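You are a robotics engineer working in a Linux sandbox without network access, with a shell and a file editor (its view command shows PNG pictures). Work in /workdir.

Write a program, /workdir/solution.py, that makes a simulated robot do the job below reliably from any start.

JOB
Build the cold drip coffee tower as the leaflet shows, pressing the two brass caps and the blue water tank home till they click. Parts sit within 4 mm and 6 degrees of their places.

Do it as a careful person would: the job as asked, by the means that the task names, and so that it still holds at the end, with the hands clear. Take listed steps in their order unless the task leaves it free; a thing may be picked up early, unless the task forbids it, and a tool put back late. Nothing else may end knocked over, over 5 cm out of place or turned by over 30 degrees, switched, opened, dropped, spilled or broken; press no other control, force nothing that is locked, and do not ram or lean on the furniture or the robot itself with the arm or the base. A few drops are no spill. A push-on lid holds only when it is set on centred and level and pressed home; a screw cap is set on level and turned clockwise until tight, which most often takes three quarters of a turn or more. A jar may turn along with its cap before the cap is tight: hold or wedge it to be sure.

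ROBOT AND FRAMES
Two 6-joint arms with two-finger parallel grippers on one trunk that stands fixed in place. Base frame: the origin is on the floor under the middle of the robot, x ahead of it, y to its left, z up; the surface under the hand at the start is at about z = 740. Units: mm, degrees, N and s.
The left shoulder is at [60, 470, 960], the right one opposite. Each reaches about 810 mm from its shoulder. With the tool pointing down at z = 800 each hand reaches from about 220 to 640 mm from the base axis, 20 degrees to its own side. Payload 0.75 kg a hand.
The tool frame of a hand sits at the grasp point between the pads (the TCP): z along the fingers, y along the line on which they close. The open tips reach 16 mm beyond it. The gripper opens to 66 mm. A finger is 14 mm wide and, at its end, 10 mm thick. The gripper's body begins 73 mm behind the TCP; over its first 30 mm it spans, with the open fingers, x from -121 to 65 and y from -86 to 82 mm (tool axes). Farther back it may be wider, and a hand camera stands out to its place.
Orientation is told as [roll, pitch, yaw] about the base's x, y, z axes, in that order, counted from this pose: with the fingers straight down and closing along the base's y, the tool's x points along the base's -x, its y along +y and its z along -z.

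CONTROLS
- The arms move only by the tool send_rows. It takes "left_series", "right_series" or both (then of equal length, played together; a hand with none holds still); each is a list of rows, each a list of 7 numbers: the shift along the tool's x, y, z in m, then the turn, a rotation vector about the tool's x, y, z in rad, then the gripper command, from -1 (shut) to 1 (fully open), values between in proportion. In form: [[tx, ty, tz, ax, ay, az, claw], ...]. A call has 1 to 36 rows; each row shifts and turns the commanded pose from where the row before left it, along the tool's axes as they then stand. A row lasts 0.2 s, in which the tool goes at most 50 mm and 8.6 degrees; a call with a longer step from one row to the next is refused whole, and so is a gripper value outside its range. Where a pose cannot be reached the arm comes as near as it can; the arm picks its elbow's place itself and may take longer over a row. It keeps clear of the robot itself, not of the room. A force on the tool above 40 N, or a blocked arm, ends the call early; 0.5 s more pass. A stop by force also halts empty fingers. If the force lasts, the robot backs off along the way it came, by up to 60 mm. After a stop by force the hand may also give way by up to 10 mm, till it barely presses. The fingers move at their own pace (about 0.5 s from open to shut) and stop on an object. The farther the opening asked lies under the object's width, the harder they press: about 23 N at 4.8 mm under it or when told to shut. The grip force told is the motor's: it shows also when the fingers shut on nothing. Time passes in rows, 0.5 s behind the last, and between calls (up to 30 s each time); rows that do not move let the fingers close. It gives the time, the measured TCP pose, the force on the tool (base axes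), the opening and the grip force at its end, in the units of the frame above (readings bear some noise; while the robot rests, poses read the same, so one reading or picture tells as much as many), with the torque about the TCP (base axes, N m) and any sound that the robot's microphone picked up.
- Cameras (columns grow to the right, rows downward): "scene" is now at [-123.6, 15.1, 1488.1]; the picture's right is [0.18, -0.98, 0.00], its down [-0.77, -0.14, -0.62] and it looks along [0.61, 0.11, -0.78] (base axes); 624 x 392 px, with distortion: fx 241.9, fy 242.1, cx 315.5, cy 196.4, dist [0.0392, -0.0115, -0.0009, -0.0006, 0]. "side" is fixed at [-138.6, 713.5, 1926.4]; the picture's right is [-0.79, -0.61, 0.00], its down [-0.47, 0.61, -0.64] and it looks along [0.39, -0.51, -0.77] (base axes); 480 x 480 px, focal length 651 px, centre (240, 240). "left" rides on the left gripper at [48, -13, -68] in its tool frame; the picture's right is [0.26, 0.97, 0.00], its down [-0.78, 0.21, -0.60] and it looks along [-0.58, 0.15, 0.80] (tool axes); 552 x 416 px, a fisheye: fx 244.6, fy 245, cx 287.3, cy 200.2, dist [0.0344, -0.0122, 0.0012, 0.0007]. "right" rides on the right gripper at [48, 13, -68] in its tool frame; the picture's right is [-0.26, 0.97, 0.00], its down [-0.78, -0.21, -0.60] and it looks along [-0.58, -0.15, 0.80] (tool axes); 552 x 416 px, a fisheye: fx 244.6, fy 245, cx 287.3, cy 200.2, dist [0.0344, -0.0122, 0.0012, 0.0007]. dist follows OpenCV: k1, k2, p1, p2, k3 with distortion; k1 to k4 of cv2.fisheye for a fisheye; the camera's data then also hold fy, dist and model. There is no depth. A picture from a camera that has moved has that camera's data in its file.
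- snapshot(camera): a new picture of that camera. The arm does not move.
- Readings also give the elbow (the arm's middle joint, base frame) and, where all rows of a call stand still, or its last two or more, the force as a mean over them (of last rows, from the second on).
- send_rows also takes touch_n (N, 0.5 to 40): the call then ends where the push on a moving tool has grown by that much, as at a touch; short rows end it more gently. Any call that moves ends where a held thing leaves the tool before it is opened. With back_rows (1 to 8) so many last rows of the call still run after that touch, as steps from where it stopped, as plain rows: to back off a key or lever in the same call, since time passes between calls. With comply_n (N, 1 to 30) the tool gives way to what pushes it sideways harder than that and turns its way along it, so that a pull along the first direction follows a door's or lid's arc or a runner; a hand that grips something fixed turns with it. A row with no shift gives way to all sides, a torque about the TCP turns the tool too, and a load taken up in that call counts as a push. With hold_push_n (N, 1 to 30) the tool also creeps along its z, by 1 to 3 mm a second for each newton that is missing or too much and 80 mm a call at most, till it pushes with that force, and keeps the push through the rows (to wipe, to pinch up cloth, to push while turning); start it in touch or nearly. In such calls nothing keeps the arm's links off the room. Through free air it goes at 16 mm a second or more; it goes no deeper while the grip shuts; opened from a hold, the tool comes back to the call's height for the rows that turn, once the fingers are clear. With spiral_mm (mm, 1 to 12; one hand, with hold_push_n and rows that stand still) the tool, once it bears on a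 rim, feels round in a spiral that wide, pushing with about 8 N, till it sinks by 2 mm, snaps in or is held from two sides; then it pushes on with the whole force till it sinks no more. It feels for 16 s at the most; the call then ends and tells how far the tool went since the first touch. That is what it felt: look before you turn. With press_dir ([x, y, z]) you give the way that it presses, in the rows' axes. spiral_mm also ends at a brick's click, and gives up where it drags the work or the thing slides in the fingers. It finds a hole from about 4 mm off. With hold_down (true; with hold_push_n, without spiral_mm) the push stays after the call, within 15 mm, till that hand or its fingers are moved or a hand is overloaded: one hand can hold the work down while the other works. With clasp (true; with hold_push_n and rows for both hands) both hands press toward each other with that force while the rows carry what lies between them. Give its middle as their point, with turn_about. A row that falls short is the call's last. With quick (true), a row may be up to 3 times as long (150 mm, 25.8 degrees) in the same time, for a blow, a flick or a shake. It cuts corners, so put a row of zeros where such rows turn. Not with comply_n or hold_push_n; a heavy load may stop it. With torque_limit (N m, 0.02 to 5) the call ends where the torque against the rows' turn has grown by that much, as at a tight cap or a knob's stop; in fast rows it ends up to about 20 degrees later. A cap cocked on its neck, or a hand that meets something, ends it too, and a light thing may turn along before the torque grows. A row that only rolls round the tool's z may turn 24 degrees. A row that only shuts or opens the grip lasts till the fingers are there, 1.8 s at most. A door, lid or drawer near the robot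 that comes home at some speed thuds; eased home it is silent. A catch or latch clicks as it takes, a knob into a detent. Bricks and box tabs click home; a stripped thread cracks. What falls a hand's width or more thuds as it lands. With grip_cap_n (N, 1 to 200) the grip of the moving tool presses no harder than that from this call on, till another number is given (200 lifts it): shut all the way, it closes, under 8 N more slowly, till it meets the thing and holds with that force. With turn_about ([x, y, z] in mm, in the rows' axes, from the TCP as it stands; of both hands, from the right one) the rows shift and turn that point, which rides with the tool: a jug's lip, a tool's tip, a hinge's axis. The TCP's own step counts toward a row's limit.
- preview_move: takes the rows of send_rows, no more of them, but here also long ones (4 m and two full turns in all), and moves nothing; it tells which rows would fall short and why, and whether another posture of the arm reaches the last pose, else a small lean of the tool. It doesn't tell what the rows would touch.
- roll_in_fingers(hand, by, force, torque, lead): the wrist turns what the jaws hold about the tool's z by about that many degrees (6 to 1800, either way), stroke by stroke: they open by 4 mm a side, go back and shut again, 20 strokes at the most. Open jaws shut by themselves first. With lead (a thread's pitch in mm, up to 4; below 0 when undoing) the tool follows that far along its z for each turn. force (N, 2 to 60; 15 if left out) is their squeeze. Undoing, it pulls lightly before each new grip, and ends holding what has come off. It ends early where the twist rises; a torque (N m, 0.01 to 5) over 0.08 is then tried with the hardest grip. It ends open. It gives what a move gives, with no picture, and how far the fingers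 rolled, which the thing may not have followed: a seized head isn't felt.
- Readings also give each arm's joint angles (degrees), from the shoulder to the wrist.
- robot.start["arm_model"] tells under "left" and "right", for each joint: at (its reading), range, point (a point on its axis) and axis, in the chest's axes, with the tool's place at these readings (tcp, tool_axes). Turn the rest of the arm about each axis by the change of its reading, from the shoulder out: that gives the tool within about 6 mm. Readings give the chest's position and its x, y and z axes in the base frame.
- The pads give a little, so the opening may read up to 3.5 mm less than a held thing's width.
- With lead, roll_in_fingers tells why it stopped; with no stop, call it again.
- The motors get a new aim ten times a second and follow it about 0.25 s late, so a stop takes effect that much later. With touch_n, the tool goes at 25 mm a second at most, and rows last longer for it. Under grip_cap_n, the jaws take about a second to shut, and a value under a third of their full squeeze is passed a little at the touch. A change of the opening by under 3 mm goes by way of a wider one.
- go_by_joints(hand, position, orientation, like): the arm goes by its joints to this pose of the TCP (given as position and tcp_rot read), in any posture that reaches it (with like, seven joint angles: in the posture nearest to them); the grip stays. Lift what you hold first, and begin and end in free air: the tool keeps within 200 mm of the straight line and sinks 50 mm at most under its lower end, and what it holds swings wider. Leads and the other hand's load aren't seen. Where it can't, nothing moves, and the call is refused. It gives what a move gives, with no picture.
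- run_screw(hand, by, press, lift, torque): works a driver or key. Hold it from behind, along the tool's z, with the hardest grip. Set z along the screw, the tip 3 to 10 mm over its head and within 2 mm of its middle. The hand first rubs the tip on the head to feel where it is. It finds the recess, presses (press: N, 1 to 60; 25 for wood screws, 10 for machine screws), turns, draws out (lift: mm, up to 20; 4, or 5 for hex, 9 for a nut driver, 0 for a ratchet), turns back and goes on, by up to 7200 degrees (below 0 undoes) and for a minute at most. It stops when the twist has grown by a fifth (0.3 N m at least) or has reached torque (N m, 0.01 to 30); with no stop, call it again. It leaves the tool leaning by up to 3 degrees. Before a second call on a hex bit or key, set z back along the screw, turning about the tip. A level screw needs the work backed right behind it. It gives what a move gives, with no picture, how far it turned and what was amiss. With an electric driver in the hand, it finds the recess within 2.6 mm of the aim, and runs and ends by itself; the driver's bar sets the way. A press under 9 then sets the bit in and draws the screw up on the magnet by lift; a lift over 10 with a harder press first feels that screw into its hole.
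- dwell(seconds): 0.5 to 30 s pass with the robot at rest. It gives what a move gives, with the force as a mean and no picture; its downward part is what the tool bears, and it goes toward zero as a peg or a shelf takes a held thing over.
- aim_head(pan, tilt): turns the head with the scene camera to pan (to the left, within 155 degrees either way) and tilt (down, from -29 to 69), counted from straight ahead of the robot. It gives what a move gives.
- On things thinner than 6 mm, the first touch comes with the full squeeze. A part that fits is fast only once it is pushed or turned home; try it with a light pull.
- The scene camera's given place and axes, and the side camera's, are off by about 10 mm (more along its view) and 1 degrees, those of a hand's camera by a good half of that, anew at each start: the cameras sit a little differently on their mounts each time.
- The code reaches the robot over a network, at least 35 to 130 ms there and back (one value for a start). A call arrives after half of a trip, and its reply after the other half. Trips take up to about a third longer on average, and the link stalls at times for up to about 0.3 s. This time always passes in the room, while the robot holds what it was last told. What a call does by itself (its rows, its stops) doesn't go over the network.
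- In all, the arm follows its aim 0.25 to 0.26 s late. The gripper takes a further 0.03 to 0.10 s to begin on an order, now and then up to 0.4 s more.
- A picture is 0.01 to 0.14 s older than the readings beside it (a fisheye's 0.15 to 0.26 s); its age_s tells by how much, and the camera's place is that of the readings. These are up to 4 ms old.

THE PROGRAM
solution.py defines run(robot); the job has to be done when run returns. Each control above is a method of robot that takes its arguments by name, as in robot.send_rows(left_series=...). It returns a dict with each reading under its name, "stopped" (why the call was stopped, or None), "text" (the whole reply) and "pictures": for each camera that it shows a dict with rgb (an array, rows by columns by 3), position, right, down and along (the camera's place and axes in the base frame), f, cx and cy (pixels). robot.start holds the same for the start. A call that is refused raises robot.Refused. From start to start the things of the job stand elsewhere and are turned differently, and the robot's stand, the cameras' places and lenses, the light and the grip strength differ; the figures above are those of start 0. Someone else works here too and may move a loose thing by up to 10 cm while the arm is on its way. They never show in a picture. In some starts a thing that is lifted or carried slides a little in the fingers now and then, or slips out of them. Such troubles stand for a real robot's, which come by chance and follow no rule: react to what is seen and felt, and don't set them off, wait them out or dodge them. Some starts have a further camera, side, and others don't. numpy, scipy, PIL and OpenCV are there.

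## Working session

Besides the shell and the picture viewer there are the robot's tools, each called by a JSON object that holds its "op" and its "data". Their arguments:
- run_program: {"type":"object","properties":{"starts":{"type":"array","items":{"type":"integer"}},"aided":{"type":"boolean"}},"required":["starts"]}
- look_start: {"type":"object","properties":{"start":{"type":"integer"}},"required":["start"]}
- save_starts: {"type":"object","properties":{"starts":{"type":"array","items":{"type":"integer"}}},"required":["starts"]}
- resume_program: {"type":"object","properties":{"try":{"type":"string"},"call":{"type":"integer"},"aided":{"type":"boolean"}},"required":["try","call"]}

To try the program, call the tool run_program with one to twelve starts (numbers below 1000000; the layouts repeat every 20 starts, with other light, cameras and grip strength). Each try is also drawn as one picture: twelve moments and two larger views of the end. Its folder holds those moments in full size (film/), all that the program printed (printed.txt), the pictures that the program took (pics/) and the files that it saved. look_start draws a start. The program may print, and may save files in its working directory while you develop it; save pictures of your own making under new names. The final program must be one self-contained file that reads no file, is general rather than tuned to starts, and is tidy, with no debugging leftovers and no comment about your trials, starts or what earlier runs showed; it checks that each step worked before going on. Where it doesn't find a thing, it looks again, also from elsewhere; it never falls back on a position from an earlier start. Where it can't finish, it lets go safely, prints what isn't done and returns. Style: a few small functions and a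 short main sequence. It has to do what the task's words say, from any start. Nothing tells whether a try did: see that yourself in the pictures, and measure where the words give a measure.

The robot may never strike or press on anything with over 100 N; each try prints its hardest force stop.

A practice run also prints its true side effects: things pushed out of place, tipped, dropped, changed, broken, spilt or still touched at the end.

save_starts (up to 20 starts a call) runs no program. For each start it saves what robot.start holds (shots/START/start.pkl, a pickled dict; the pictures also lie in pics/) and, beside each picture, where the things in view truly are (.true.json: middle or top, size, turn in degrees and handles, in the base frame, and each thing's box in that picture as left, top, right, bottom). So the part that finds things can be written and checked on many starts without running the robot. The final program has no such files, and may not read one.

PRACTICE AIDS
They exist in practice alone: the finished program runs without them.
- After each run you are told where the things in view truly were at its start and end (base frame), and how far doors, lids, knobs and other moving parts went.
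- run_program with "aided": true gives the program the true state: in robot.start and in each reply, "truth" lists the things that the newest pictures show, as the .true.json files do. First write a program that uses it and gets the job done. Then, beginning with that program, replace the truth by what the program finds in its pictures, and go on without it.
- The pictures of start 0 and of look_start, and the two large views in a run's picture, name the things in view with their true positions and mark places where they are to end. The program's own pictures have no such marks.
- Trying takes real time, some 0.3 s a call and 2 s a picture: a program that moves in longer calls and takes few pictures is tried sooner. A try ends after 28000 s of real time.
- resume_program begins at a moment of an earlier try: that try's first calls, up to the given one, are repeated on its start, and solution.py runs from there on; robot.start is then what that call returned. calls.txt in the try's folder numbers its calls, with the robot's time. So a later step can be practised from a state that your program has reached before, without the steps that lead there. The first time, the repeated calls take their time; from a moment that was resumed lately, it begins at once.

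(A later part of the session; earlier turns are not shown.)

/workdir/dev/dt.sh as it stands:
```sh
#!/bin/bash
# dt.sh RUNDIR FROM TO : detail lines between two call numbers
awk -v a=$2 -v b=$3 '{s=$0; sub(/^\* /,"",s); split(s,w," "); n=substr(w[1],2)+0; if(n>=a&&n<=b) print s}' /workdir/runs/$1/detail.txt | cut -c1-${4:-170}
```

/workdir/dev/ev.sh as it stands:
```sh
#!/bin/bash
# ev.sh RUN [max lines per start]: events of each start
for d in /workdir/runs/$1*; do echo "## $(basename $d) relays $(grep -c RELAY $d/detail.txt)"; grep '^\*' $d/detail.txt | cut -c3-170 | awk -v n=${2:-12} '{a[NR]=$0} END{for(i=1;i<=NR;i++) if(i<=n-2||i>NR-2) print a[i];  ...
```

{"op": "run_program", "data": {"starts": [302,303,307,308,312,313,315,316,317,319,314,306], "aided": true}}

```text
start 302: the program ran to its end; ended at 1003 s after 593 calls; force stops 0; side effects: none; picture: runs/042_start302/film.png
truly, at the start (base frame, mm): coffee tower base middle [536.0, -26.0, 759.0], turned 87.0 degrees; dark tower post middle [664.0, 318.0, 811.0], turned -90.0 degrees; pale tower post middle [663.0, 202.0, 802.0], turned -90.0 degrees; dark tower post middle [663.0, 260.0, 811.0], turned -90.0 degrees; pale tower post middle [662.0, 144.0, 802.0], turned -90.0 degrees; dark tower shelf middle [480.0, -346.0, 758.0], turned -87.0 degrees; pale tower shelf middle [570.0, -341.0, 758.0], turned -87.0 degrees; small glass beaker middle [429.0, 243.0, 775.0], turned -88.0 degrees; amber coffee funnel middle [509.0, 401.0, 770.0], turned 64.0 degrees; steel filter disc middle [413.0, 78.0, 754.0], turned 26.0 degrees; white drip dish middle [407.0, -49.0, 748.0], turned -135.0 degrees; brass drip nozzle middle [304.0, -147.0, 757.0], turned -41.0 degrees;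 wooden tank lid middle [325.0, 264.0, 753.0], turned -134.0 degrees; brass post cap middle [421.0, -189.0, 750.0], turned -24.0 degrees; brass post cap middle [325.0, -378.0, 750.0], turned 104.0 degrees; blue water tank middle [287.0, -66.0, 776.0], turned -26.0 degrees
truly, at the end (base frame, mm): coffee tower base middle [536.0, -26.0, 759.0], turned 87.0 degrees; dark tower post middle [541.0, 45.0, 819.0], turned -99.0 degrees; pale tower post middle [541.0, 46.0, 911.0], turned -101.0 degrees; dark tower post middle [532.0, -98.0, 819.0], turned 156.0 degrees; pale tower post middle [532.0, -99.0, 911.0], turned -81.0 degrees; dark tower shelf middle [537.0, -27.0, 856.0], turned -93.0 degrees; pale tower shelf middle [537.0, -26.0, 945.0], turned -93.0 degrees; small glass beaker middle [537.0, -28.0, 795.0], turned -17.0 degrees; amber coffee funnel middle [536.0, -27.0, 873.0], turned 114.0 degrees; steel filter disc middle [537.0, -26.0, 880.0], turned 11.0 degrees; white drip dish middle [537.0, -26.0, 904.0], turned -175.0 degrees; brass drip nozzle middle [538.0, -26.0, 948.0], turned 118.0 degrees; wooden tank lid middle [539.0, -27.0, 1033.0], turned -33.0 degrees; brass post cap middle [541.0, 46.0, 960.0], turned -122.0 degrees; brass post cap middle [532.0, -99.0, 960.0], turned -175.0 degrees; blue water tank middle [538.0, -26.0, 991.0], turned -141.0 degrees

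start 303: the program ran to its end; ended at 1303 s after 782 calls; force stops 0; side effects: none; picture: runs/042_start303/film.png
truly, at the start (base frame, mm): coffee tower base middle [431.0, -85.0, 759.0], turned 108.0 degrees; dark tower post middle [579.0, 371.0, 811.0], turned -119.0 degrees; pale tower post middle [523.0, 269.0, 802.0], turned -119.0 degrees; dark tower post middle [551.0, 320.0, 811.0], turned -119.0 degrees; pale tower post middle [496.0, 218.0, 802.0], turned -119.0 degrees; dark tower shelf middle [469.0, -317.0, 758.0], turned -96.0 degrees; pale tower shelf middle [558.0, -326.0, 758.0], turned -96.0 degrees; small glass beaker middle [482.0, 103.0, 775.0], turned 5.0 degrees; amber coffee funnel middle [340.0, 415.0, 770.0], turned -98.0 degrees; steel filter disc middle [312.0, 279.0, 754.0], turned -18.0 degrees; white drip dish middle [386.0, 276.0, 748.0], turned 95.0 degrees; brass drip nozzle middle [291.0, 4.0, 757.0], turned 1.0 degrees; wooden tank lid middle [333.0, 170.0, 753.0], turned 106.0 degrees; brass post cap middle [588.0, -44.0, 750.0], turned 158.0 degrees; brass post cap middle [595.0, -92.0, 750.0], turned 96.0 degrees; blue water tank middle [365.0, -487.0, 776.0], turned -175.0 degrees
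truly, at the end (base frame, mm): coffee tower base middle [431.0, -85.0, 759.0], turned 108.0 degrees; dark tower post middle [454.0, -154.0, 819.0], turned -88.0 degrees; pale tower post middle [454.0, -154.0, 911.0], turned -45.0 degrees; dark tower post middle [409.0, -17.0, 819.0], turned -103.0 degrees; pale tower post middle [409.0, -17.0, 911.0], turned -134.0 degrees; dark tower shelf middle [432.0, -85.0, 856.0], turned -72.0 degrees; pale tower shelf middle [431.0, -86.0, 945.0], turned -72.0 degrees; small glass beaker middle [432.0, -87.0, 795.0], turned -71.0 degrees; amber coffee funnel middle [433.0, -86.0, 873.0], turned -41.0 degrees; steel filter disc middle [433.0, -86.0, 880.0], turned 49.0 degrees; white drip dish middle [433.0, -87.0, 904.0], turned 174.0 degrees; brass drip nozzle middle [432.0, -86.0, 948.0], turned -2.0 degrees; wooden tank lid middle [433.0, -85.0, 1033.0], turned 91.0 degrees; brass post cap middle [409.0, -17.0, 960.0], turned 110.0 degrees; brass post cap middle [454.0, -154.0, 960.0], turned 67.0 degrees; blue water tank middle [432.0, -86.0, 991.0], turned -117.0 degrees

start 307: the program ran to its end; ended at 1067 s after 656 calls; force stops 0; side effects: none; picture: runs/042_start307/film.png
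truly, at the start (base frame, mm): coffee tower base middle [457.0, -102.0, 759.0], turned -162.0 degrees; dark tower post middle [485.0, 223.0, 811.0], turned -125.0 degrees; pale tower post middle [419.0, 128.0, 802.0], turned -125.0 degrees; dark tower post middle [452.0, 175.0, 811.0], turned -125.0 degrees; pale tower post middle [386.0, 80.0, 802.0], turned -125.0 degrees; dark tower shelf middle [496.0, -371.0, 758.0], turned -92.0 degrees; pale tower shelf middle [586.0, -374.0, 758.0], turned -92.0 degrees; small glass beaker middle [598.0, 172.0, 775.0], turned -78.0 degrees; amber coffee funnel middle [296.0, -33.0, 770.0], turned 93.0 degrees; steel filter disc middle [578.0, 358.0, 754.0], turned 108.0 degrees; white drip dish middle [638.0, 61.0, 748.0], turned -53.0 degrees; brass drip nozzle middle [302.0, -421.0, 757.0], turned -179.0 degrees; wooden tank lid middle [410.0, 324.0, 753.0], turned 91.0 degrees; brass post cap middle [427.0, 11.0, 750.0], turned 162.0 degrees; brass post cap middle [558.0, 55.0, 750.0], turned 35.0 degrees; blue water tank middle [391.0, -484.0, 776.0], turned 73.0 degrees
truly, at the end (base frame, mm): coffee tower base middle [457.0, -102.0, 759.0], turned -162.0 degrees; dark tower post middle [389.0, -125.0, 819.0], turned -77.0 degrees; pale tower post middle [526.0, -80.0, 911.0], turned -138.0 degrees; dark tower post middle [526.0, -80.0, 819.0], turned -56.0 degrees; pale tower post middle [389.0, -125.0, 911.0], turned -134.0 degrees; dark tower shelf middle [457.0, -102.0, 856.0], turned -162.0 degrees; pale tower shelf middle [457.0, -103.0, 945.0], turned -162.0 degrees; small glass beaker middle [457.0, -104.0, 795.0], turned -33.0 degrees; amber coffee funnel middle [457.0, -103.0, 873.0], turned 41.0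 degrees; steel filter disc middle [458.0, -102.0, 880.0], turned 12.0 degrees; white drip dish middle [457.0, -103.0, 904.0], turned -81.0 degrees; brass drip nozzle middle [457.0, -104.0, 948.0], turned 163.0 degrees; wooden tank lid middle [457.0, -104.0, 1033.0], turned 175.0 degrees; brass post cap middle [389.0, -125.0, 960.0], turned -125.0 degrees; brass post cap middle [526.0, -80.0, 960.0], turned 64.0 degrees; blue water tank middle [457.0, -104.0, 991.0], turned 117.0 degrees

start 308: the program ran to its end; ended at 1136 s after 634 calls; force stops 0; side effects: none; picture: runs/042_start308/film.png
truly, at the start (base frame, mm): coffee tower base middle [420.0, -103.0, 759.0], turned 82.0 degrees; dark tower post middle [616.0, 314.0, 811.0], turned -74.0 degrees; pale tower post middle [648.0, 202.0, 802.0], turned -74.0 degrees; dark tower post middle [632.0, 258.0, 811.0], turned -74.0 degrees; pale tower post middle [663.0, 146.0, 802.0], turned -74.0 degrees; dark tower shelf middle [485.0, -367.0, 758.0], turned -96.0 degrees; pale tower shelf middle [575.0, -376.0, 758.0], turned -96.0 degrees; small glass beaker middle [365.0, 147.0, 775.0], turned 152.0 degrees; amber coffee funnel middle [397.0, 331.0, 770.0], turned 145.0 degrees; steel filter disc middle [377.0, 55.0, 754.0], turned 123.0 degrees; white drip dish middle [465.0, 206.0, 748.0], turned -13.0 degrees; brass drip nozzle middle [309.0, -119.0, 757.0], turned 59.0 degrees; wooden tank lid middle [561.0, 46.0, 753.0], turned 178.0 degrees; brass post cap middle [341.0, -488.0, 750.0], turned -37.0 degrees; brass post cap middle [564.0, -28.0, 750.0], turned 150.0 degrees; blue water tank middle [291.0, -296.0, 776.0], turned -40.0 degrees
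truly, at the end (base frame, mm): coffee tower base middle [420.0, -103.0, 759.0], turned 82.0 degrees; dark tower post middle [431.0, -32.0, 819.0], turned -98.0 degrees; pale tower post middle [431.0, -32.0, 911.0], turned -98.0 degrees; dark tower post middle [410.0, -175.0, 819.0], turned 13.0 degrees; pale tower post middle [410.0, -175.0, 911.0], turned -71.0 degrees; dark tower shelf middle [420.0, -103.0, 856.0], turned -98.0 degrees; pale tower shelf middle [420.0, -104.0, 945.0], turned -98.0 degrees; small glass beaker middle [419.0, -104.0, 795.0], turned 64.0 degrees; amber coffee funnel middle [419.0, -104.0, 873.0], turned 4.0 degrees; steel filter disc middle [418.0, -105.0, 880.0], turned 158.0 degrees; white drip dish middle [418.0, -104.0, 904.0], turned -140.0 degrees; brass drip nozzle middle [420.0, -103.0, 948.0], turned -43.0 degrees; wooden tank lid middle [421.0, -104.0, 1033.0], turned -168.0 degrees; brass post cap middle [431.0, -32.0, 960.0], turned 90.0 degrees; brass post cap middle [410.0, -175.0, 960.0], turned 71.0 degrees; blue water tank middle [421.0, -103.0, 991.0], turned -29.0 degrees

start 312: the program ran to its end; ended at 1003 s after 554 calls; force stops 0; side effects: none; picture: runs/042_start312/film.png
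truly, at the start (base frame, mm): coffee tower base middle [400.0, 14.0, 759.0], turned -130.0 degrees; dark tower post middle [527.0, 366.0, 811.0], turned -90.0 degrees; pale tower post middle [526.0, 250.0, 802.0], turned -90.0 degrees; dark tower post middle [527.0, 308.0, 811.0], turned -90.0 degrees; pale tower post middle [526.0, 192.0, 802.0], turned -90.0 degrees; dark tower shelf middle [503.0, -321.0, 758.0], turned -95.0 degrees; pale tower shelf middle [593.0, -329.0, 758.0], turned -95.0 degrees; small glass beaker middle [665.0, 59.0, 775.0], turned -82.0 degrees; amber coffee funnel middle [574.0, 29.0, 770.0], turned 34.0 degrees; steel filter disc middle [340.0, 428.0, 754.0], turned 94.0 degrees; white drip dish middle [354.0, 238.0, 748.0], turned 85.0 degrees; brass drip nozzle middle [507.0, -165.0, 757.0], turned 76.0 degrees; wooden tank lid middle [675.0, 165.0, 753.0], turned -6.0 degrees; brass post cap middle [355.0, -465.0, 750.0], turned 113.0 degrees; brass post cap middle [451.0, -151.0, 750.0], turned -63.0 degrees; blue water tank middle [349.0, -211.0, 776.0], turned -65.0 degrees
truly, at the end (base frame, mm): coffee tower base middle [400.0, 14.0, 759.0], turned -130.0 degrees; dark tower post middle [446.0, 70.0, 819.0], turned -119.0 degrees; pale tower post middle [446.0, 70.0, 911.0], turned -120.0 degrees; dark tower post middle [354.0, -41.0, 819.0], turned -113.0 degrees; pale tower post middle [354.0, -41.0, 911.0], turned -131.0 degrees; dark tower shelf middle [401.0, 14.0, 856.0], turned -130.0 degrees; pale tower shelf middle [400.0, 14.0, 945.0], turned -130.0 degrees; small glass beaker middle [401.0, 13.0, 795.0], turned -10.0 degrees; amber coffee funnel middle [402.0, 14.0, 873.0], turned 96.0 degrees; steel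 filter disc middle [403.0, 14.0, 880.0], turned 19.0 degrees; white drip dish middle [403.0, 14.0, 904.0], turned 87.0 degrees; brass drip nozzle middle [400.0, 14.0, 948.0], turned 97.0 degrees; wooden tank lid middle [400.0, 13.0, 1033.0], turned -35.0 degrees; brass post cap middle [446.0, 70.0, 960.0], turned -90.0 degrees; brass post cap middle [354.0, -41.0, 960.0], turned -34.0 degrees; blue water tank middle [400.0, 14.0, 991.0], turned -121.0 degrees

start 313: the program ran to its end; ended at 1457 s after 831 calls; force stops 0; side effects: none; picture: runs/042_start313/film.png
truly, at the start (base frame, mm): coffee tower base middle [426.0, -82.0, 759.0], turned -10.0 degrees; dark tower post middle [557.0, 268.0, 811.0], turned -98.0 degrees; pale tower post middle [542.0, 153.0, 802.0], turned -98.0 degrees; dark tower post middle [549.0, 211.0, 811.0], turned -98.0 degrees; pale tower post middle [534.0, 96.0, 802.0], turned -98.0 degrees; dark tower shelf middle [504.0, -398.0, 758.0], turned -97.0 degrees; pale tower shelf middle [593.0, -409.0, 758.0], turned -97.0 degrees; small glass beaker middle [374.0, 60.0, 775.0], turned -136.0 degrees; amber coffee funnel middle [444.0, 178.0, 770.0], turned -9.0 degrees; steel filter disc middle [431.0, 284.0, 754.0], turned -17.0 degrees; white drip dish middle [662.0, 179.0, 748.0], turned 12.0 degrees; brass drip nozzle middle [464.0, -249.0, 757.0], turned 175.0 degrees; wooden tank lid middle [604.0, 380.0, 753.0], turned -121.0 degrees; brass post cap middle [342.0, -194.0, 750.0], turned 31.0 degrees; brass post cap middle [421.0, -186.0, 750.0], turned 63.0 degrees; blue water tank middle [297.0, -445.0, 776.0], turned 16.0 degrees
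truly, at the end (base frame, mm): coffee tower base middle [426.0, -81.0, 759.0], turned -10.0 degrees; dark tower post middle [497.0, -94.0, 819.0], turned 12.0 degrees; pale tower post middle [356.0, -69.0, 911.0], turned -118.0 degrees; dark tower post middle [356.0, -69.0, 819.0], turned -98.0 degrees; pale tower post middle [497.0, -94.0, 911.0], turned -177.0 degrees; dark tower shelf middle [427.0, -81.0, 856.0], turned 170.0 degrees; pale tower shelf middle [427.0, -81.0, 945.0], turned 170.0 degrees; small glass beaker middle [427.0, -80.0, 795.0], turned -146.0 degrees; amber coffee funnel middle [427.0, -82.0, 873.0], turned -176.0 degrees; steel filter disc middle [426.0, -83.0, 880.0], turned -128.0 degrees; white drip dish middle [428.0, -83.0, 904.0], turned -34.0 degrees; brass drip nozzle middle [428.0, -80.0, 948.0], turned -154.0 degrees; wooden tank lid middle [429.0, -80.0, 1033.0], turned -98.0 degrees; brass post cap middle [497.0, -94.0, 960.0], turned -20.0 degrees; brass post cap middle [356.0, -69.0, 960.0], turned -133.0 degrees; blue water tank middle [428.0, -80.0, 991.0], turned -42.0 degrees

start 315: the program ran to its end; ended at 1064 s after 545 calls; force stops 0; side effects: none; picture: runs/042_start315/film.png
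truly, at the start (base frame, mm): coffee tower base middle [476.0, -115.0, 759.0], turned -89.0 degrees; dark tower post middle [509.0, 332.0, 811.0], turned -73.0 degrees; pale tower post middle [542.0, 221.0, 802.0], turned -73.0 degrees; dark tower post middle [525.0, 277.0, 811.0], turned -73.0 degrees; pale tower post middle [558.0, 166.0, 802.0], turned -73.0 degrees; dark tower shelf middle [489.0, -374.0, 758.0], turned -91.0 degrees; pale tower shelf middle [579.0, -376.0, 758.0], turned -91.0 degrees; small glass beaker middle [357.0, 126.0, 775.0], turned 83.0 degrees; amber coffee funnel middle [544.0, 40.0, 770.0], turned 17.0 degrees; steel filter disc middle [398.0, 41.0, 754.0], turned -168.0 degrees; white drip dish middle [695.0, 205.0, 748.0], turned -155.0 degrees; brass drip nozzle middle [336.0, -147.0, 757.0], turned 15.0 degrees; wooden tank lid middle [454.0, 424.0, 753.0], turned 78.0 degrees; brass post cap middle [340.0, -207.0, 750.0], turned 48.0 degrees; brass post cap middle [289.0, -361.0, 750.0], turned -148.0 degrees; blue water tank middle [395.0, -476.0, 776.0], turned -13.0 degrees
truly, at the end (base frame, mm): coffee tower base middle [476.0, -115.0, 759.0], turned -89.0 degrees; dark tower post middle [476.0, -43.0, 819.0], turned -83.0 degrees; pale tower post middle [476.0, -43.0, 911.0], turned -76.0 degrees; dark tower post middle [478.0, -187.0, 819.0], turned -99.0 degrees; pale tower post middle [478.0, -187.0, 911.0], turned -106.0 degrees; dark tower shelf middle [477.0, -115.0, 856.0], turned -89.0 degrees; pale tower shelf middle [476.0, -114.0, 945.0], turned -90.0 degrees; small glass beaker middle [476.0, -114.0, 795.0], turned 63.0 degrees; amber coffee funnel middle [477.0, -116.0, 873.0], turned 29.0 degrees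; steel filter disc middle [478.0, -117.0, 880.0], turned -152.0 degrees; white drip dish middle [478.0, -116.0, 904.0], turned -165.0 degrees; brass drip nozzle middle [356.0, -79.0, 757.0], turned -54.0 degrees; wooden tank lid middle [454.0, 424.0, 753.0], turned 78.0 degrees; brass post cap middle [476.0, -43.0, 960.0], turned 12.0 degrees; brass post cap middle [478.0, -187.0, 960.0], turned -154.0 degrees; blue water tank middle [395.0, -476.0, 776.0], turned -13.0 degrees

start 316: the program ran to its end; ended at 1252 s after 704 calls; force stops 0; side effects: none; picture: runs/042_start316/film.png
truly, at the start (base frame, mm): coffee tower base middle [366.0, -6.0, 759.0], turned 106.0 degrees; dark tower post middle [556.0, 327.0, 811.0], turned -90.0 degrees; pale tower post middle [556.0, 211.0, 802.0], turned -90.0 degrees; dark tower post middle [556.0, 269.0, 811.0], turned -90.0 degrees; pale tower post middle [556.0, 153.0, 802.0], turned -90.0 degrees; dark tower shelf middle [493.0, -334.0, 758.0], turned -69.0 degrees; pale tower shelf middle [578.0, -303.0, 758.0], turned -69.0 degrees; small glass beaker middle [401.0, 187.0, 775.0], turned 157.0 degrees; amber coffee funnel middle [512.0, -13.0, 770.0], turned -66.0 degrees; steel filter disc middle [679.0, 181.0, 754.0], turned 96.0 degrees; white drip dish middle [600.0, 53.0, 748.0], turned -3.0 degrees; brass drip nozzle middle [366.0, -208.0, 757.0], turned -122.0 degrees; wooden tank lid middle [440.0, 303.0, 753.0], turned -55.0 degrees; brass post cap middle [459.0, -204.0, 750.0], turned -75.0 degrees; brass post cap middle [586.0, -79.0, 750.0], turned 131.0 degrees; blue water tank middle [290.0, -383.0, 776.0], turned -142.0 degrees
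truly, at the end (base frame, mm): coffee tower base middle [366.0, -6.0, 759.0], turned 106.0 degrees; dark tower post middle [386.0, -75.0, 819.0], turned -99.0 degrees; pale tower post middle [386.0, -74.0, 911.0], turned -108.0 degrees; dark tower post middle [346.0, 63.0, 819.0], turned -95.0 degrees; pale tower post middle [346.0, 63.0, 911.0], turned -105.0 degrees; dark tower shelf middle [366.0, -5.0, 856.0], turned 106.0 degrees; pale tower shelf middle [366.0, -6.0, 945.0], turned -73.0 degrees; small glass beaker middle [365.0, -7.0, 795.0], turned 130.0 degrees; amber coffee funnel middle [365.0, -5.0, 873.0], turned -58.0 degrees; steel filter disc middle [364.0, -5.0, 880.0], turned 50.0 degrees; white drip dish middle [365.0, -6.0, 904.0], turned -23.0 degrees; brass drip nozzle middle [367.0, -6.0, 948.0], turned -106.0 degrees; wooden tank lid middle [366.0, -6.0, 1033.0], turned -55.0 degrees; brass post cap middle [386.0, -74.0, 960.0], turned -64.0 degrees; brass post cap middle [346.0, 63.0, 960.0], turned 156.0 degrees; blue water tank middle [367.0, -6.0, 991.0], turned 168.0 degrees

start 317: the program ran to its end; ended at 1274 s after 728 calls; force stops 0; side effects: none; picture: runs/042_start317/film.png
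truly, at the start (base frame, mm): coffee tower base middle [500.0, -135.0, 759.0], turned -180.0 degrees; dark tower post middle [657.0, 242.0, 811.0], turned -73.0 degrees; pale tower post middle [691.0, 131.0, 802.0], turned -73.0 degrees; dark tower post middle [674.0, 187.0, 811.0], turned -73.0 degrees; pale tower post middle [708.0, 76.0, 802.0], turned -73.0 degrees; dark tower shelf middle [497.0, -353.0, 758.0], turned -91.0 degrees; pale tower shelf middle [587.0, -354.0, 758.0], turned -91.0 degrees; small glass beaker middle [321.0, -118.0, 775.0], turned 83.0 degrees; amber coffee funnel middle [402.0, 274.0, 770.0], turned 119.0 degrees; steel filter disc middle [528.0, 173.0, 754.0], turned 35.0 degrees; white drip dish middle [295.0, 311.0, 748.0], turned -18.0 degrees; brass drip nozzle middle [339.0, 29.0, 757.0], turned 7.0 degrees; wooden tank lid middle [655.0, 427.0, 753.0], turned 44.0 degrees; brass post cap middle [424.0, -232.0, 750.0], turned 8.0 degrees; brass post cap middle [604.0, 5.0, 750.0], turned 170.0 degrees; blue water tank middle [326.0, -409.0, 776.0], turned -38.0 degrees
truly, at the end (base frame, mm): coffee tower base middle [500.0, -135.0, 759.0], turned -180.0 degrees; dark tower post middle [428.0, -135.0, 819.0], turned -105.0 degrees; pale tower post middle [429.0, -135.0, 911.0], turned -114.0 degrees; dark tower post middle [572.0, -134.0, 819.0], turned -140.0 degrees; pale tower post middle [572.0, -134.0, 911.0], turned 146.0 degrees; dark tower shelf middle [500.0, -134.0, 856.0], turned -180.0 degrees; pale tower shelf middle [500.0, -135.0, 945.0], turned -180.0 degrees; small glass beaker middle [501.0, -134.0, 795.0], turned 70.0 degrees; amber coffee funnel middle [500.0, -134.0, 873.0], turned -36.0 degrees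; steel filter disc middle [499.0, -135.0, 880.0], turned 5.0 degrees; white drip dish middle [499.0, -134.0, 904.0], turned -148.0 degrees; brass drip nozzle middle [500.0, -135.0, 948.0], turned -18.0 degrees; wooden tank lid middle [501.0, -135.0, 1033.0], turned -39.0 degrees; brass post cap middle [429.0, -135.0, 960.0], turned 143.0 degrees; brass post cap middle [572.0, -134.0, 960.0], turned 67.0 degrees; blue water tank middle [500.0, -135.0, 991.0], turned -92.0 degrees

start 319: the program ran to its end; ended at 1079 s after 627 calls; force stops 0; side effects: none; picture: runs/042_start319/film.png
truly, at the start (base frame, mm): coffee tower base middle [444.0, -105.0, 759.0], turned -89.0 degrees; dark tower post middle [540.0, 239.0, 811.0], turned -88.0 degrees; pale tower post middle [543.0, 123.0, 802.0], turned -88.0 degrees; dark tower post middle [541.0, 181.0, 811.0], turned -88.0 degrees; pale tower post middle [545.0, 65.0, 802.0], turned -88.0 degrees; dark tower shelf middle [476.0, -368.0, 758.0], turned -90.0 degrees; pale tower shelf middle [566.0, -368.0, 758.0], turned -90.0 degrees; small glass beaker middle [321.0, 34.0, 775.0], turned -157.0 degrees; amber coffee funnel middle [637.0, 6.0, 770.0], turned 56.0 degrees; steel filter disc middle [589.0, 343.0, 754.0], turned -9.0 degrees; white drip dish middle [449.0, 73.0, 748.0], turned 130.0 degrees; brass drip nozzle middle [297.0, -491.0, 757.0], turned -175.0 degrees; wooden tank lid middle [666.0, 135.0, 753.0], turned 42.0 degrees; brass post cap middle [542.0, -145.0, 750.0], turned 39.0 degrees; brass post cap middle [583.0, -190.0, 750.0], turned 106.0 degrees; blue water tank middle [314.0, -129.0, 776.0], turned -63.0 degrees
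truly, at the end (base frame, mm): coffee tower base middle [444.0, -105.0, 759.0], turned -89.0 degrees; dark tower post middle [442.0, -33.0, 819.0], turned -96.0 degrees; pale tower post middle [442.0, -33.0, 911.0], turned -100.0 degrees; dark tower post middle [446.0, -177.0, 819.0], turned -141.0 degrees; pale tower post middle [446.0, -177.0, 911.0], turned -31.0 degrees; dark tower shelf middle [444.0, -105.0, 856.0], turned -89.0 degrees; pale tower shelf middle [444.0, -106.0, 946.0], turned -89.0 degrees; small glass beaker middle [445.0, -104.0, 795.0], turned -178.0 degrees; amber coffee funnel middle [444.0, -104.0, 873.0], turned 4.0 degrees; steel filter disc middle [443.0, -103.0, 880.0], turned -92.0 degrees; white drip dish middle [444.0, -104.0, 904.0], turned 83.0 degrees; brass drip nozzle middle [443.0, -107.0, 948.0], turned -141.0 degrees; wooden tank lid middle [444.0, -106.0, 1033.0], turned 40.0 degrees; brass post cap middle [446.0, -177.0, 960.0], turned -31.0 degrees; brass post cap middle [442.0, -33.0, 960.0], turned 118.0 degrees; blue water tank middle [443.0, -107.0, 991.0], turned -78.0 degrees

start 314: the program ran to its end; ended at 1201 s after 740 calls; force stops 0; side effects: none; picture: runs/042_start314/film.png
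truly, at the start (base frame, mm): coffee tower base middle [422.0, -30.0, 759.0], turned 142.0 degrees; dark tower post middle [556.0, 327.0, 811.0], turned -90.0 degrees; pale tower post middle [556.0, 211.0, 802.0], turned -90.0 degrees; dark tower post middle [556.0, 269.0, 811.0], turned -90.0 degrees; pale tower post middle [556.0, 153.0, 802.0], turned -90.0 degrees; dark tower shelf middle [482.0, -367.0, 758.0], turned -84.0 degrees; pale tower shelf middle [572.0, -359.0, 758.0], turned -84.0 degrees; small glass beaker middle [429.0, 132.0, 775.0], turned 141.0 degrees; amber coffee funnel middle [383.0, 279.0, 770.0], turned 36.0 degrees; steel filter disc middle [484.0, 289.0, 754.0], turned 17.0 degrees; white drip dish middle [448.0, 403.0, 748.0], turned 163.0 degrees; brass drip nozzle middle [553.0, -198.0, 757.0], turned 20.0 degrees; wooden tank lid middle [650.0, 247.0, 753.0], turned 72.0 degrees; brass post cap middle [336.0, -215.0, 750.0], turned 61.0 degrees; brass post cap middle [290.0, -188.0, 750.0], turned -75.0 degrees; blue water tank middle [312.0, -373.0, 776.0], turned -23.0 degrees
truly, at the end (base frame, mm): coffee tower base middle [422.0, -30.0, 759.0], turned 142.0 degrees; dark tower post middle [479.0, -74.0, 819.0], turned -78.0 degrees; pale tower post middle [366.0, 15.0, 911.0], turned -111.0 degrees; dark tower post middle [366.0, 15.0, 819.0], turned -90.0 degrees; pale tower post middle [479.0, -75.0, 911.0], turned -173.0 degrees; dark tower shelf middle [423.0, -30.0, 856.0], turned -38.0 degrees; pale tower shelf middle [422.0, -30.0, 945.0], turned 142.0 degrees; small glass beaker middle [423.0, -31.0, 795.0], turned 131.0 degrees; amber coffee funnel middle [422.0, -31.0, 873.0], turned -8.0 degrees; steel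 filter disc middle [421.0, -30.0, 880.0], turned -21.0 degrees; white drip dish middle [421.0, -32.0, 904.0], turned 89.0 degrees; brass drip nozzle middle [423.0, -29.0, 948.0], turned -61.0 degrees; wooden tank lid middle [424.0, -30.0, 1033.0], turned 36.0 degrees; brass post cap middle [479.0, -75.0, 960.0], turned 77.0 degrees; brass post cap middle [366.0, 15.0, 960.0], turned -40.0 degrees; blue water tank middle [423.0, -29.0, 991.0], turned 101.0 degrees

start 306: the program ran to its end; ended at 1004 s after 586 calls; force stops 0; side effects: none; picture: runs/042_start306/film.png
truly, at the start (base frame, mm): coffee tower base middle [428.0, -21.0, 759.0], turned -85.0 degrees; dark tower post middle [483.0, 314.0, 811.0], turned -89.0 degrees; pale tower post middle [485.0, 198.0, 802.0], turned -89.0 degrees; dark tower post middle [484.0, 256.0, 811.0], turned -89.0 degrees; pale tower post middle [486.0, 140.0, 802.0], turned -89.0 degrees; dark tower shelf middle [489.0, -367.0, 758.0], turned -96.0 degrees; pale tower shelf middle [578.0, -375.0, 758.0], turned -96.0 degrees; small glass beaker middle [579.0, 43.0, 775.0], turned 31.0 degrees; amber coffee funnel middle [386.0, 157.0, 770.0], turned 57.0 degrees; steel filter disc middle [335.0, 409.0, 754.0], turned 61.0 degrees; white drip dish middle [636.0, 233.0, 748.0], turned 168.0 degrees; brass drip nozzle middle [304.0, -86.0, 757.0], turned 102.0 degrees; wooden tank lid middle [468.0, 443.0, 753.0], turned -12.0 degrees; brass post cap middle [323.0, 79.0, 750.0], turned -162.0 degrees; brass post cap middle [401.0, -430.0, 750.0], turned -22.0 degrees; blue water tank middle [284.0, -369.0, 768.0], turned -33.0 degrees
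truly, at the end (base frame, mm): coffee tower base middle [428.0, -21.0, 759.0], turned -85.0 degrees; dark tower post middle [434.0, -93.0, 819.0], turned -76.0 degrees; pale tower post middle [434.0, -92.0, 911.0], turned -37.0 degrees; dark tower post middle [422.0, 51.0, 819.0], turned -73.0 degrees; pale tower post middle [422.0, 51.0, 911.0], turned -100.0 degrees; dark tower shelf middle [428.0, -21.0, 856.0], turned -85.0 degrees; pale tower shelf middle [429.0, -21.0, 945.0], turned -85.0 degrees; small glass beaker middle [428.0, -21.0, 795.0], turned 22.0 degrees; amber coffee funnel middle [427.0, -22.0, 873.0], turned 51.0 degrees; steel filter disc middle [427.0, -23.0, 880.0], turned -69.0 degrees; white drip dish middle [428.0, -23.0, 904.0], turned 140.0 degrees; brass drip nozzle middle [428.0, -21.0, 948.0], turned 91.0 degrees; wooden tank lid middle [429.0, -21.0, 1033.0], turned -148.0 degrees; brass post cap middle [422.0, 51.0, 960.0], turned -138.0 degrees; brass post cap middle [434.0, -92.0, 960.0], turned 1.0 degrees; blue water tank middle [428.0, -21.0, 991.0], turned 147.0 degrees
```

```bash
cd /workdir/dev; ./ev.sh 042 12 | grep -v "END\|found"; for d in ../runs/042_*; do echo -n "$(basename $d) $(grep -c 'heard: .*snap' $d/detail.txt)/$(grep -c 'pop' $d/detail.txt)  "; done; echo; python3 st.py 042 v | grep -v '\*'; ./dt.sh 042_start315 490 560 170 | tail -22
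```

```text
## 042_start302 relays 0
c112 PRINT dark post: the hand has no room there
c471 PRINT nozzle: the hand has no room there
## 042_start303 relays 0
c43 MOVED beaker [482. 103. 775.] -> [553. 119. 775.] tilt 0
c43 PRINT beaker: it is not where it was
c486 MOVED filter [436. -89. 880.] -> [433. -84. 880.] tilt 0
c610 PRINT cap: there is no clear way
## 042_start306 relays 0
## 042_start307 relays 1
## 042_start308 relays 0
c50 PRINT beaker: it is not where it was
c143 PRINT dark post: the hand has no room there
## 042_start312 relays 0
c225 TEXT stopped in row 7 (left hand): the held thing left the tool; the commanded pose is now the measured one
c226 PRINT dish: stopped in row 7 (left hand): the held thing left the tool; the commanded pose is now the measured one
c230 MOVED dish [354. 238. 748.] -> [359. 240. 748.] tilt 0
c351 PRINT pale shelf: the hand did not come down on it
c551 MOVED cap [449. 67. 960.] -> [446. 70. 960.] tilt 0
## 042_start313 relays 0
c230 PRINT dark post: it does not go in
c341 TEXT stopped in row 8 (left hand): the held thing left the tool; the commanded pose is now the measured one
c342 PRINT funnel: stopped in row 8 (left hand): the held thing left the tool; the commanded pose is now the measured one
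c347 MOVED filter [431. 284. 754.] -> [431. 293. 754.] tilt 0
c580 MOVED cap [342. -194. 750.] -> [283. -165. 750.] tilt 0
c580 PRINT cap: it is not where it was
## 042_start314 relays 0
c611 PRINT nozzle: the hand has no room there
## 042_start315 relays 2
c422 MOVED nozzle [336. -147. 757.] -> [356. -79. 757.] tilt 180
c480 PRINT nozzle: it is not where it was
c544 PRINT Not done: nozzle, tank, lid (the nozzle could not be brought to its place).
## 042_start316 relays 0
c51 MOVED beaker [401. 187. 775.] -> [371. 239. 775.] tilt 0
c51 PRINT beaker: it is not where it was
c485 TEXT stopped in row 7 (right hand): the held thing left the tool; the commanded pose is now the measured one
c486 PRINT cap: stopped in row 7 (right hand): the held thing left the tool; the commanded pose is now the measured one
c490 MOVED cap [459. -204. 750.] -> [454. -198. 750.] tilt 0
## 042_start317 relays 5
## 042_start319 relays 1
c119 PRINT dark post: the hand has no room there
042_start302 3/0  042_start303 3/0  042_start306 3/0  042_start307 3/0  042_start308 3/0  042_start312 3/0  042_start313 3/0  042_start314 3/0  042_start315 2/0  042_start316 3/0  042_start317 3/0  042_start319 3/0  
beaker       n 12 take calls 11 set calls 18 max 30 attempts [12] pre [0.6 0.9] post [1.  1.3]
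dark post    n 28 take calls 11 set calls 30 max 173 attempts [22  3  1  0  0  0  0  0  1  0  0  0  1] pre [0.6 0.8] post [1.1 2.1]
dark shelf   n 12 take calls 10 set calls 28 max 63 attempts [10  1  1] pre [0.6 0.9] post [1.4 2.4]
funnel       n 12 take calls 12 set calls 19 max 23 attempts [12] pre [0.4 0.9] post [0.7 1.3]
filter       n 12 take calls 14 set calls 18 max 22 attempts [12] pre [0.5 0.7] post [0.8 1.2]
dish         n 12 take calls 13 set calls 20 max 31 attempts [12] pre [0.4 0.8] post [1.  1.2]
pale post    n 24 take calls 10 set calls 18 max 33 attempts [24] pre [0.4 0.8] post [0.6 1.3]
pale shelf   n 12 take calls 11 set calls 54 max 116 attempts [9 3] pre [0.4 0.6] post [0.6 1.5]
cap          n 25 take calls 13 set calls 25 max 66 attempts [22  2  0  1] pre [0.4 0.8] post [0.8 1.5]
nozzle       n 13 take calls 11 set calls 21 max 31 attempts [13] pre [0.5 0.7] post [0.9 1. ]
tank         n 11 take calls 11 set calls 29 max 55 attempts [11] pre [0.5 0.7] post [0.5 1.3]
lid          n 11 take calls 13 set calls 20 max 26 attempts [11] pre [0.5 0.7] post [0.6 1.1]
042_start302 dark post right cost 0.0 c141-167 tries 2 q [38 46 61  1 57 -3] [0.4, 0.6] [2.2, 0.4]
042_start303 dark post left cost 8.0 c102-251 tries 9 q [ -54   61   51  -52   18 -121] [1.0, 0.7, 0.7, 0.3, 0.6] [1.7, 2.2, 2.9, 2.9, 1.8]
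042_start306 dark post left cost 1.5 c84-133 tries 3 q [-54  54  50 -13  44  23] [0.2, 0.7, 0.9] [1.1, 1.7, 0.1]
042_start307 dark post left cost 1.6 c90-115 tries 2 q [-60  50  61   1  27  -1] [0.8, 0.7] [1.6, 0.4]
042_start308 dark post left cost 0.1 c101-134 tries 2 q [-53  51  53  -3  56   8] [0.1, 0.8] [1.3, 0.0]
042_start313 dark post left cost 4.9 c77-250 tries 13 q [ -73   54   60   38   95 -130] [0.6, 0.8, 0.6, 0.6, 0.2] [1.0, 1.4, 1.4, 1.1, 1.3]
042_start306 dark shelf right cost 4.9 c170-209 tries 2 q [ 46  40  65  16  62 -53] [0.5, 0.9] [2.1, 0.3]
042_start316 dark shelf right cost 4.7 c167-230 tries 3 q [ 59  55  35  -6  95 -48] [0.4, 0.6, 0.5] [6.3, 2.6, 1.7]
042_start303 pale shelf right cost 4.8 c501-569 tries 1 q [ 44  36  55   6  86 -65] [0.6] [0.5]
042_start307 pale shelf right cost 4.6 c380-444 tries 2 q [44 36 54 -4 83 26] [0.3, 0.4] [1.9, 1.4]
042_start308 pale shelf right cost 4.1 c394-463 tries 2 q [ 45  30  64   2  82 -37] [0.4, 0.3] [0.3, 0.6]
042_start314 pale shelf right cost 6.6 c351-467 tries 2 q [50 46 37 -1 91 87] [0.3, 0.6] [1.5, 0.4]
042_start314 cap right cost 6.2 c485-551 tries 4 q [44 38 49 -1 79  4] [0.2, 0.2, 0.6, 0.5] [1.0, 0.7, 0.8, 1.6]
042_start314 cap right cost 6.1 c564-595 tries 2 q [57 39 49  1 79 -3] [0.1, 0.2] [1.0, 1.6]
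042_start316 cap right cost 4.9 c505-538 tries 2 q [50 33 59  0 87  0] [0.4, 0.4] [0.1, 1.2]
c517 found nozzle e[3.7 0.2 0.1] lean 179.7/180 foot 0
c517 search nozzle
c520 L211 close_views r j0.6/0.1 base:0.80 delf:0.82 pelf:0.81 dost:0.82 dost:0.98 post:0.83 dish:0.48 ccap:0.49 fnel:0.58 fter:0.54 bker:0.53
c523 L212 close_views r j1.5/0.3 base:0.72 delf:0.80 pelf:0.82 dost:0.86 post:0.48 dish:0.33 ccap:0.46 ccap:0.29 fnel:0.60 fter:0.21 bker:0.24
c526 L213 close_views l j2.5/0.5 base:0.76 delf:0.92 pelf:0.84 dost:0.65 post:0.89 dish:0.36 bker:0.19
c526 find nozzle 0.45 [361.2 -77.8 757.4] tilt 179 views 3
c526 found nozzle e[5.2 1.2 0.4] lean 178.8/180 foot 0
c526 search nozzle
c529 L214 close_views r j0.6/0.1 base:0.81 delf:0.84 pelf:0.83 dost:0.81 dost:0.97 post:0.85 dish:0.44 ccap:0.51 fnel:0.52 fter:0.48 bker:0.33
c532 L215 close_views r j0.9/0.1 base:0.76 delf:0.78 pelf:0.77 dost:0.84 dost:0.92 post:0.75 post:0.62 dish:0.38 ccap:0.51 ccap:0.24 fnel:0.40 fter:0.21 bker:0.26
c535 L216 close_views l j2.3/0.3 base:0.71 delf:0.70 pelf:0.82 dost:0.83 post:0.60 post:0.66 dish:0.45 ccap:0.58 fnel:0.40 fter:0.23 bker:0.41
c535 find nozzle 0.47 [360.3 -78.9 757.1] tilt 180 views 3
c535 found nozzle e[4.3 0.1 0.1] lean 179.8/180 foot 0
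c535 search nozzle
c538 L217 close_views r j0.9/0.2 base:0.79 delf:0.82 pelf:0.79 dost:0.87 dost:0.98 post:0.83 dish:0.51 ccap:0.45 fnel:0.51 fter:0.50 bker:0.43
c541 L218 close_views r j1.9/0.3 base:0.74 delf:0.77 pelf:0.80 dost:0.80 post:0.48 dish:0.33 ccap:0.43 ccap:0.29 fnel:0.65 fter:0.23 bker:0.20
c544 L219 close_views l j2.1/0.4 base:0.77 delf:0.93 pelf:0.87 dost:0.70 post:0.89 dish:0.37 bker:0.15
c544 find nozzle 0.47 [361. -77.9 757.] tilt 180 views 3
c544 found nozzle e[5. 1.1 0.] lean 179.9/180 foot 0
c544 PRINT Not done: nozzle, tank, lid (the nozzle could not be brought to its place).
c544 leave left [2.1 -0.8 1.1 -4.3 0.6 0.6], right [0.3 -0. 0.5 -0.1 -1.5 -1.5]
c545 END looks 220 t1063.5 wall 1128 cpu 76 mem 449
```

```bash
cd /workdir/dev; ./dt.sh 042_start315 385 484 190 | grep -v "line_up\|change_view" | head -32
```

```text
c396 L168 enter r j0.0/0.0 pale shelf 0.90/391 d0.1/0.0 e[6.1 3.2 0.7] lean 0.8/1 foot 214 off [-0.5 -0. 14.2] mis 0.6 op 55.2 F[1. 1. 4.]
c398 L169 seat r j0.9/0.1 pale shelf 0.86/370 d1.2/2.6 e[5.8 2.3 -0.3] lean 3.2/4 foot 200 off [0.6 -0.3 5.2] mis 2.8 op 55.2 F[-4. -3. 7.]
c401 L170 work_in r j0.0/0.0 pale shelf 0.88/374 d0.1/0.1 e[6. 1.8 -2.5] lean 3.3/3 foot 204 off [0.2 -0.1 6.] mis 2.4 op 55.2 F[-6. -5. -3.]
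c402 L171 work_in l j0.3/0.0 pale shelf 0.76/258 d2.2/0.1 e[6.3 0.7 -0.6] lean 3.4/3 foot 205 off [1.4 -0. 7.9] mis 3.8
c414 L172 seat r j1.1/0.1 pale shelf 0.87/372 d1.0/2.7 e[6.3 0.2 0.9] lean 0.9/1 foot 201 off [0.5 0.1 1.4] mis 0.6 op 55.2 F[-7. -6. 3.]
c418 L173 check r j0.1/0.0 pale shelf 0.90/284 d0.3/0.3 e[5.1 0.6 0.6] lean 0.7/0 foot 201 off [0.1 -0. 0.1] mis 0.3
c419 L174 check l j0.1/0.0 pale shelf 0.76/201 d0.1/0.2 e[5. 0.6 0.6] lean 0.4/0 foot 201 off [0.2 -0.1 0.1] mis 0.3
c419 == cap t714.0 cpu55
c419 take cap right cost 7.1 at [345.5 -206.5 740.] lean 0 hand tilt 20/20
c422 MOVED nozzle [336. -147. 757.] -> [356. -79. 757.] tilt 180
c422 L175 come_over r j4.6/0.3 cap 0.90/148 d0.3/0.0 e[5.2 0.7 0.] lean 0.0/0 foot 0 rel [16.2 4. 32.] [-0.6 0.2 -0.1] op 44.1 F[-5. -4. 3.]
c424 L176 come_over r j0.5/0.1 cap 0.90/148 d0.3/0.0 e[5.5 0.9 0.1] lean 0.0/0 foot 0 rel [10.7 0.8 30.7] [-0. -0.1 -0.1] op 44.1 F[-5. -4. 4.]
c426 L177 grip r j2.2/0.2 cap 0.84/187 d0.4/0.0 e[5.9 0.7 0.1] lean 0.0/0 foot 0 rel [1.3 -1.9 -0.6] [-0.4 0. 0.2] op 44.1 F[0. -0. 4.]
c429 L178 take r j0.6/0.1 cap 0.69/157 d1.8/0.1 e[5.6 -0.1 -0.9] lean 0.3/0 foot 34 rel [0.1 -0.1 -1.7] [-0.3 -0.1 -0.1] op 21.2 F[-1. 0. -6.]
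c443 L183 enter r j0.4/0.1 cap 0.67/161 d0.3/0.1 e[4.6 1.5 1.7] lean 0.1/1 foot 212 off [-0.3 1.1 3.7] mis 1.1 op 21.1 F[-10. -9. -3.]
c444 TEXT heard: snap
c445 L184 seat r j0.2/0.0 cap 0.66/161 d0.2/0.2 e[4.4 1.3 1.5] lean 0.3/0 foot 210 off [0.2 0. 1.5] mis 0.2 op 21.1 F[-8. -9. 1.]
c449 L185 check r j0.2/0.1 cap 0.79/119 d0.7/0.1 e[5.2 2.5 0.1] lean 0.0/0 foot 210 off [0.1 -0.7 0.1] mis 0.7 op 43.6 F[-11. -12. -5.]
c450 L186 check l j0.6/0.1 cap 0.44/52 d1.2/0.0 e[4.4 1.8 0.7] lean 0.1/0 foot 210 off [-0.2 0.2 0.7] mis 0.3
c450 == cap t764.0 cpu58
c450 take cap right cost 4.8 at [296.3 -362.3 740.] lean 0 hand tilt 2/2
c453 L187 come_over r j0.9/0.2 cap 0.85/147 d0.9/0.0 e[6.5 -1.5 -0.] lean 0.0/0 foot 0 rel [2.2 0.9 31.1] [-0.3 -0.5 -0.3] op 43.6 F[0. -0. 3.]
c455 L188 grip r j2.2/0.2 cap 0.87/182 d0.2/0.0 e[6.4 -1.3 -0.1] lean 0.0/0 foot 0 rel [0.1 0.1 1.3] [0.3 0.1 -0.4] op 43.6 F[0. 1. 4.]
c458 L189 take r j0.5/0.1 cap 0.79/146 d1.3/0.3 e[4.7 -0.9 -0.6] lean 0.4/1 foot 34 rel [-0.4 -0.1 -0.2] [0.3 0.4 -0.4] op 20.8 F[0. 0. -7.]
c470 L194 enter r j0.2/0.0 cap 0.73/156 d0.2/0.0 e[6.5 2. 1.8] lean 0.3/0 foot 212 off [-0.1 0.2 3.8] mis 0.2 op 20.8 F[-10. -7. -3.]
c471 TEXT heard: snap
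c472 L195 seat r j0.3/0.0 cap 0.68/128 d0.3/0.1 e[6.1 2.7 1.4] lean 0.4/0 foot 210 off [0.4 -0.6 1.4] mis 0.7 op 20.8 F[-9. -6. -0.]
c476 L196 check r j0.6/0.1 cap 0.83/122 d0.4/0.1 e[6. 2.4 -0.1] lean 0.4/0 foot 210 off [0.2 -0.5 -0.1] mis 0.5 op 43.9 F[-11. -7. -4.]
c477 L197 check l j0.2/0.0 cap 0.57/56 d1.0/0.1 e[5.5 2.2 0.8] lean 0.4/0 foot 210 off [-0. 0.1 0.8] mis 0.1
c477 == nozzle t808.1 cpu61
c477 take nozzle right cost 4.0 at [341.4 -147.1 740.1] lean 0 hand tilt 8/8
c480 L198 come_over r j1.7/0.1 nozzle 0.02/170 d0.0/0.0 e[-14.6 -68. 0.1] lean 0.0/180 foot 0 rel [5.3 -0.8 29.2] [0.2 0.2 0.5] op 57.5 F[0. 2. 3.]
```

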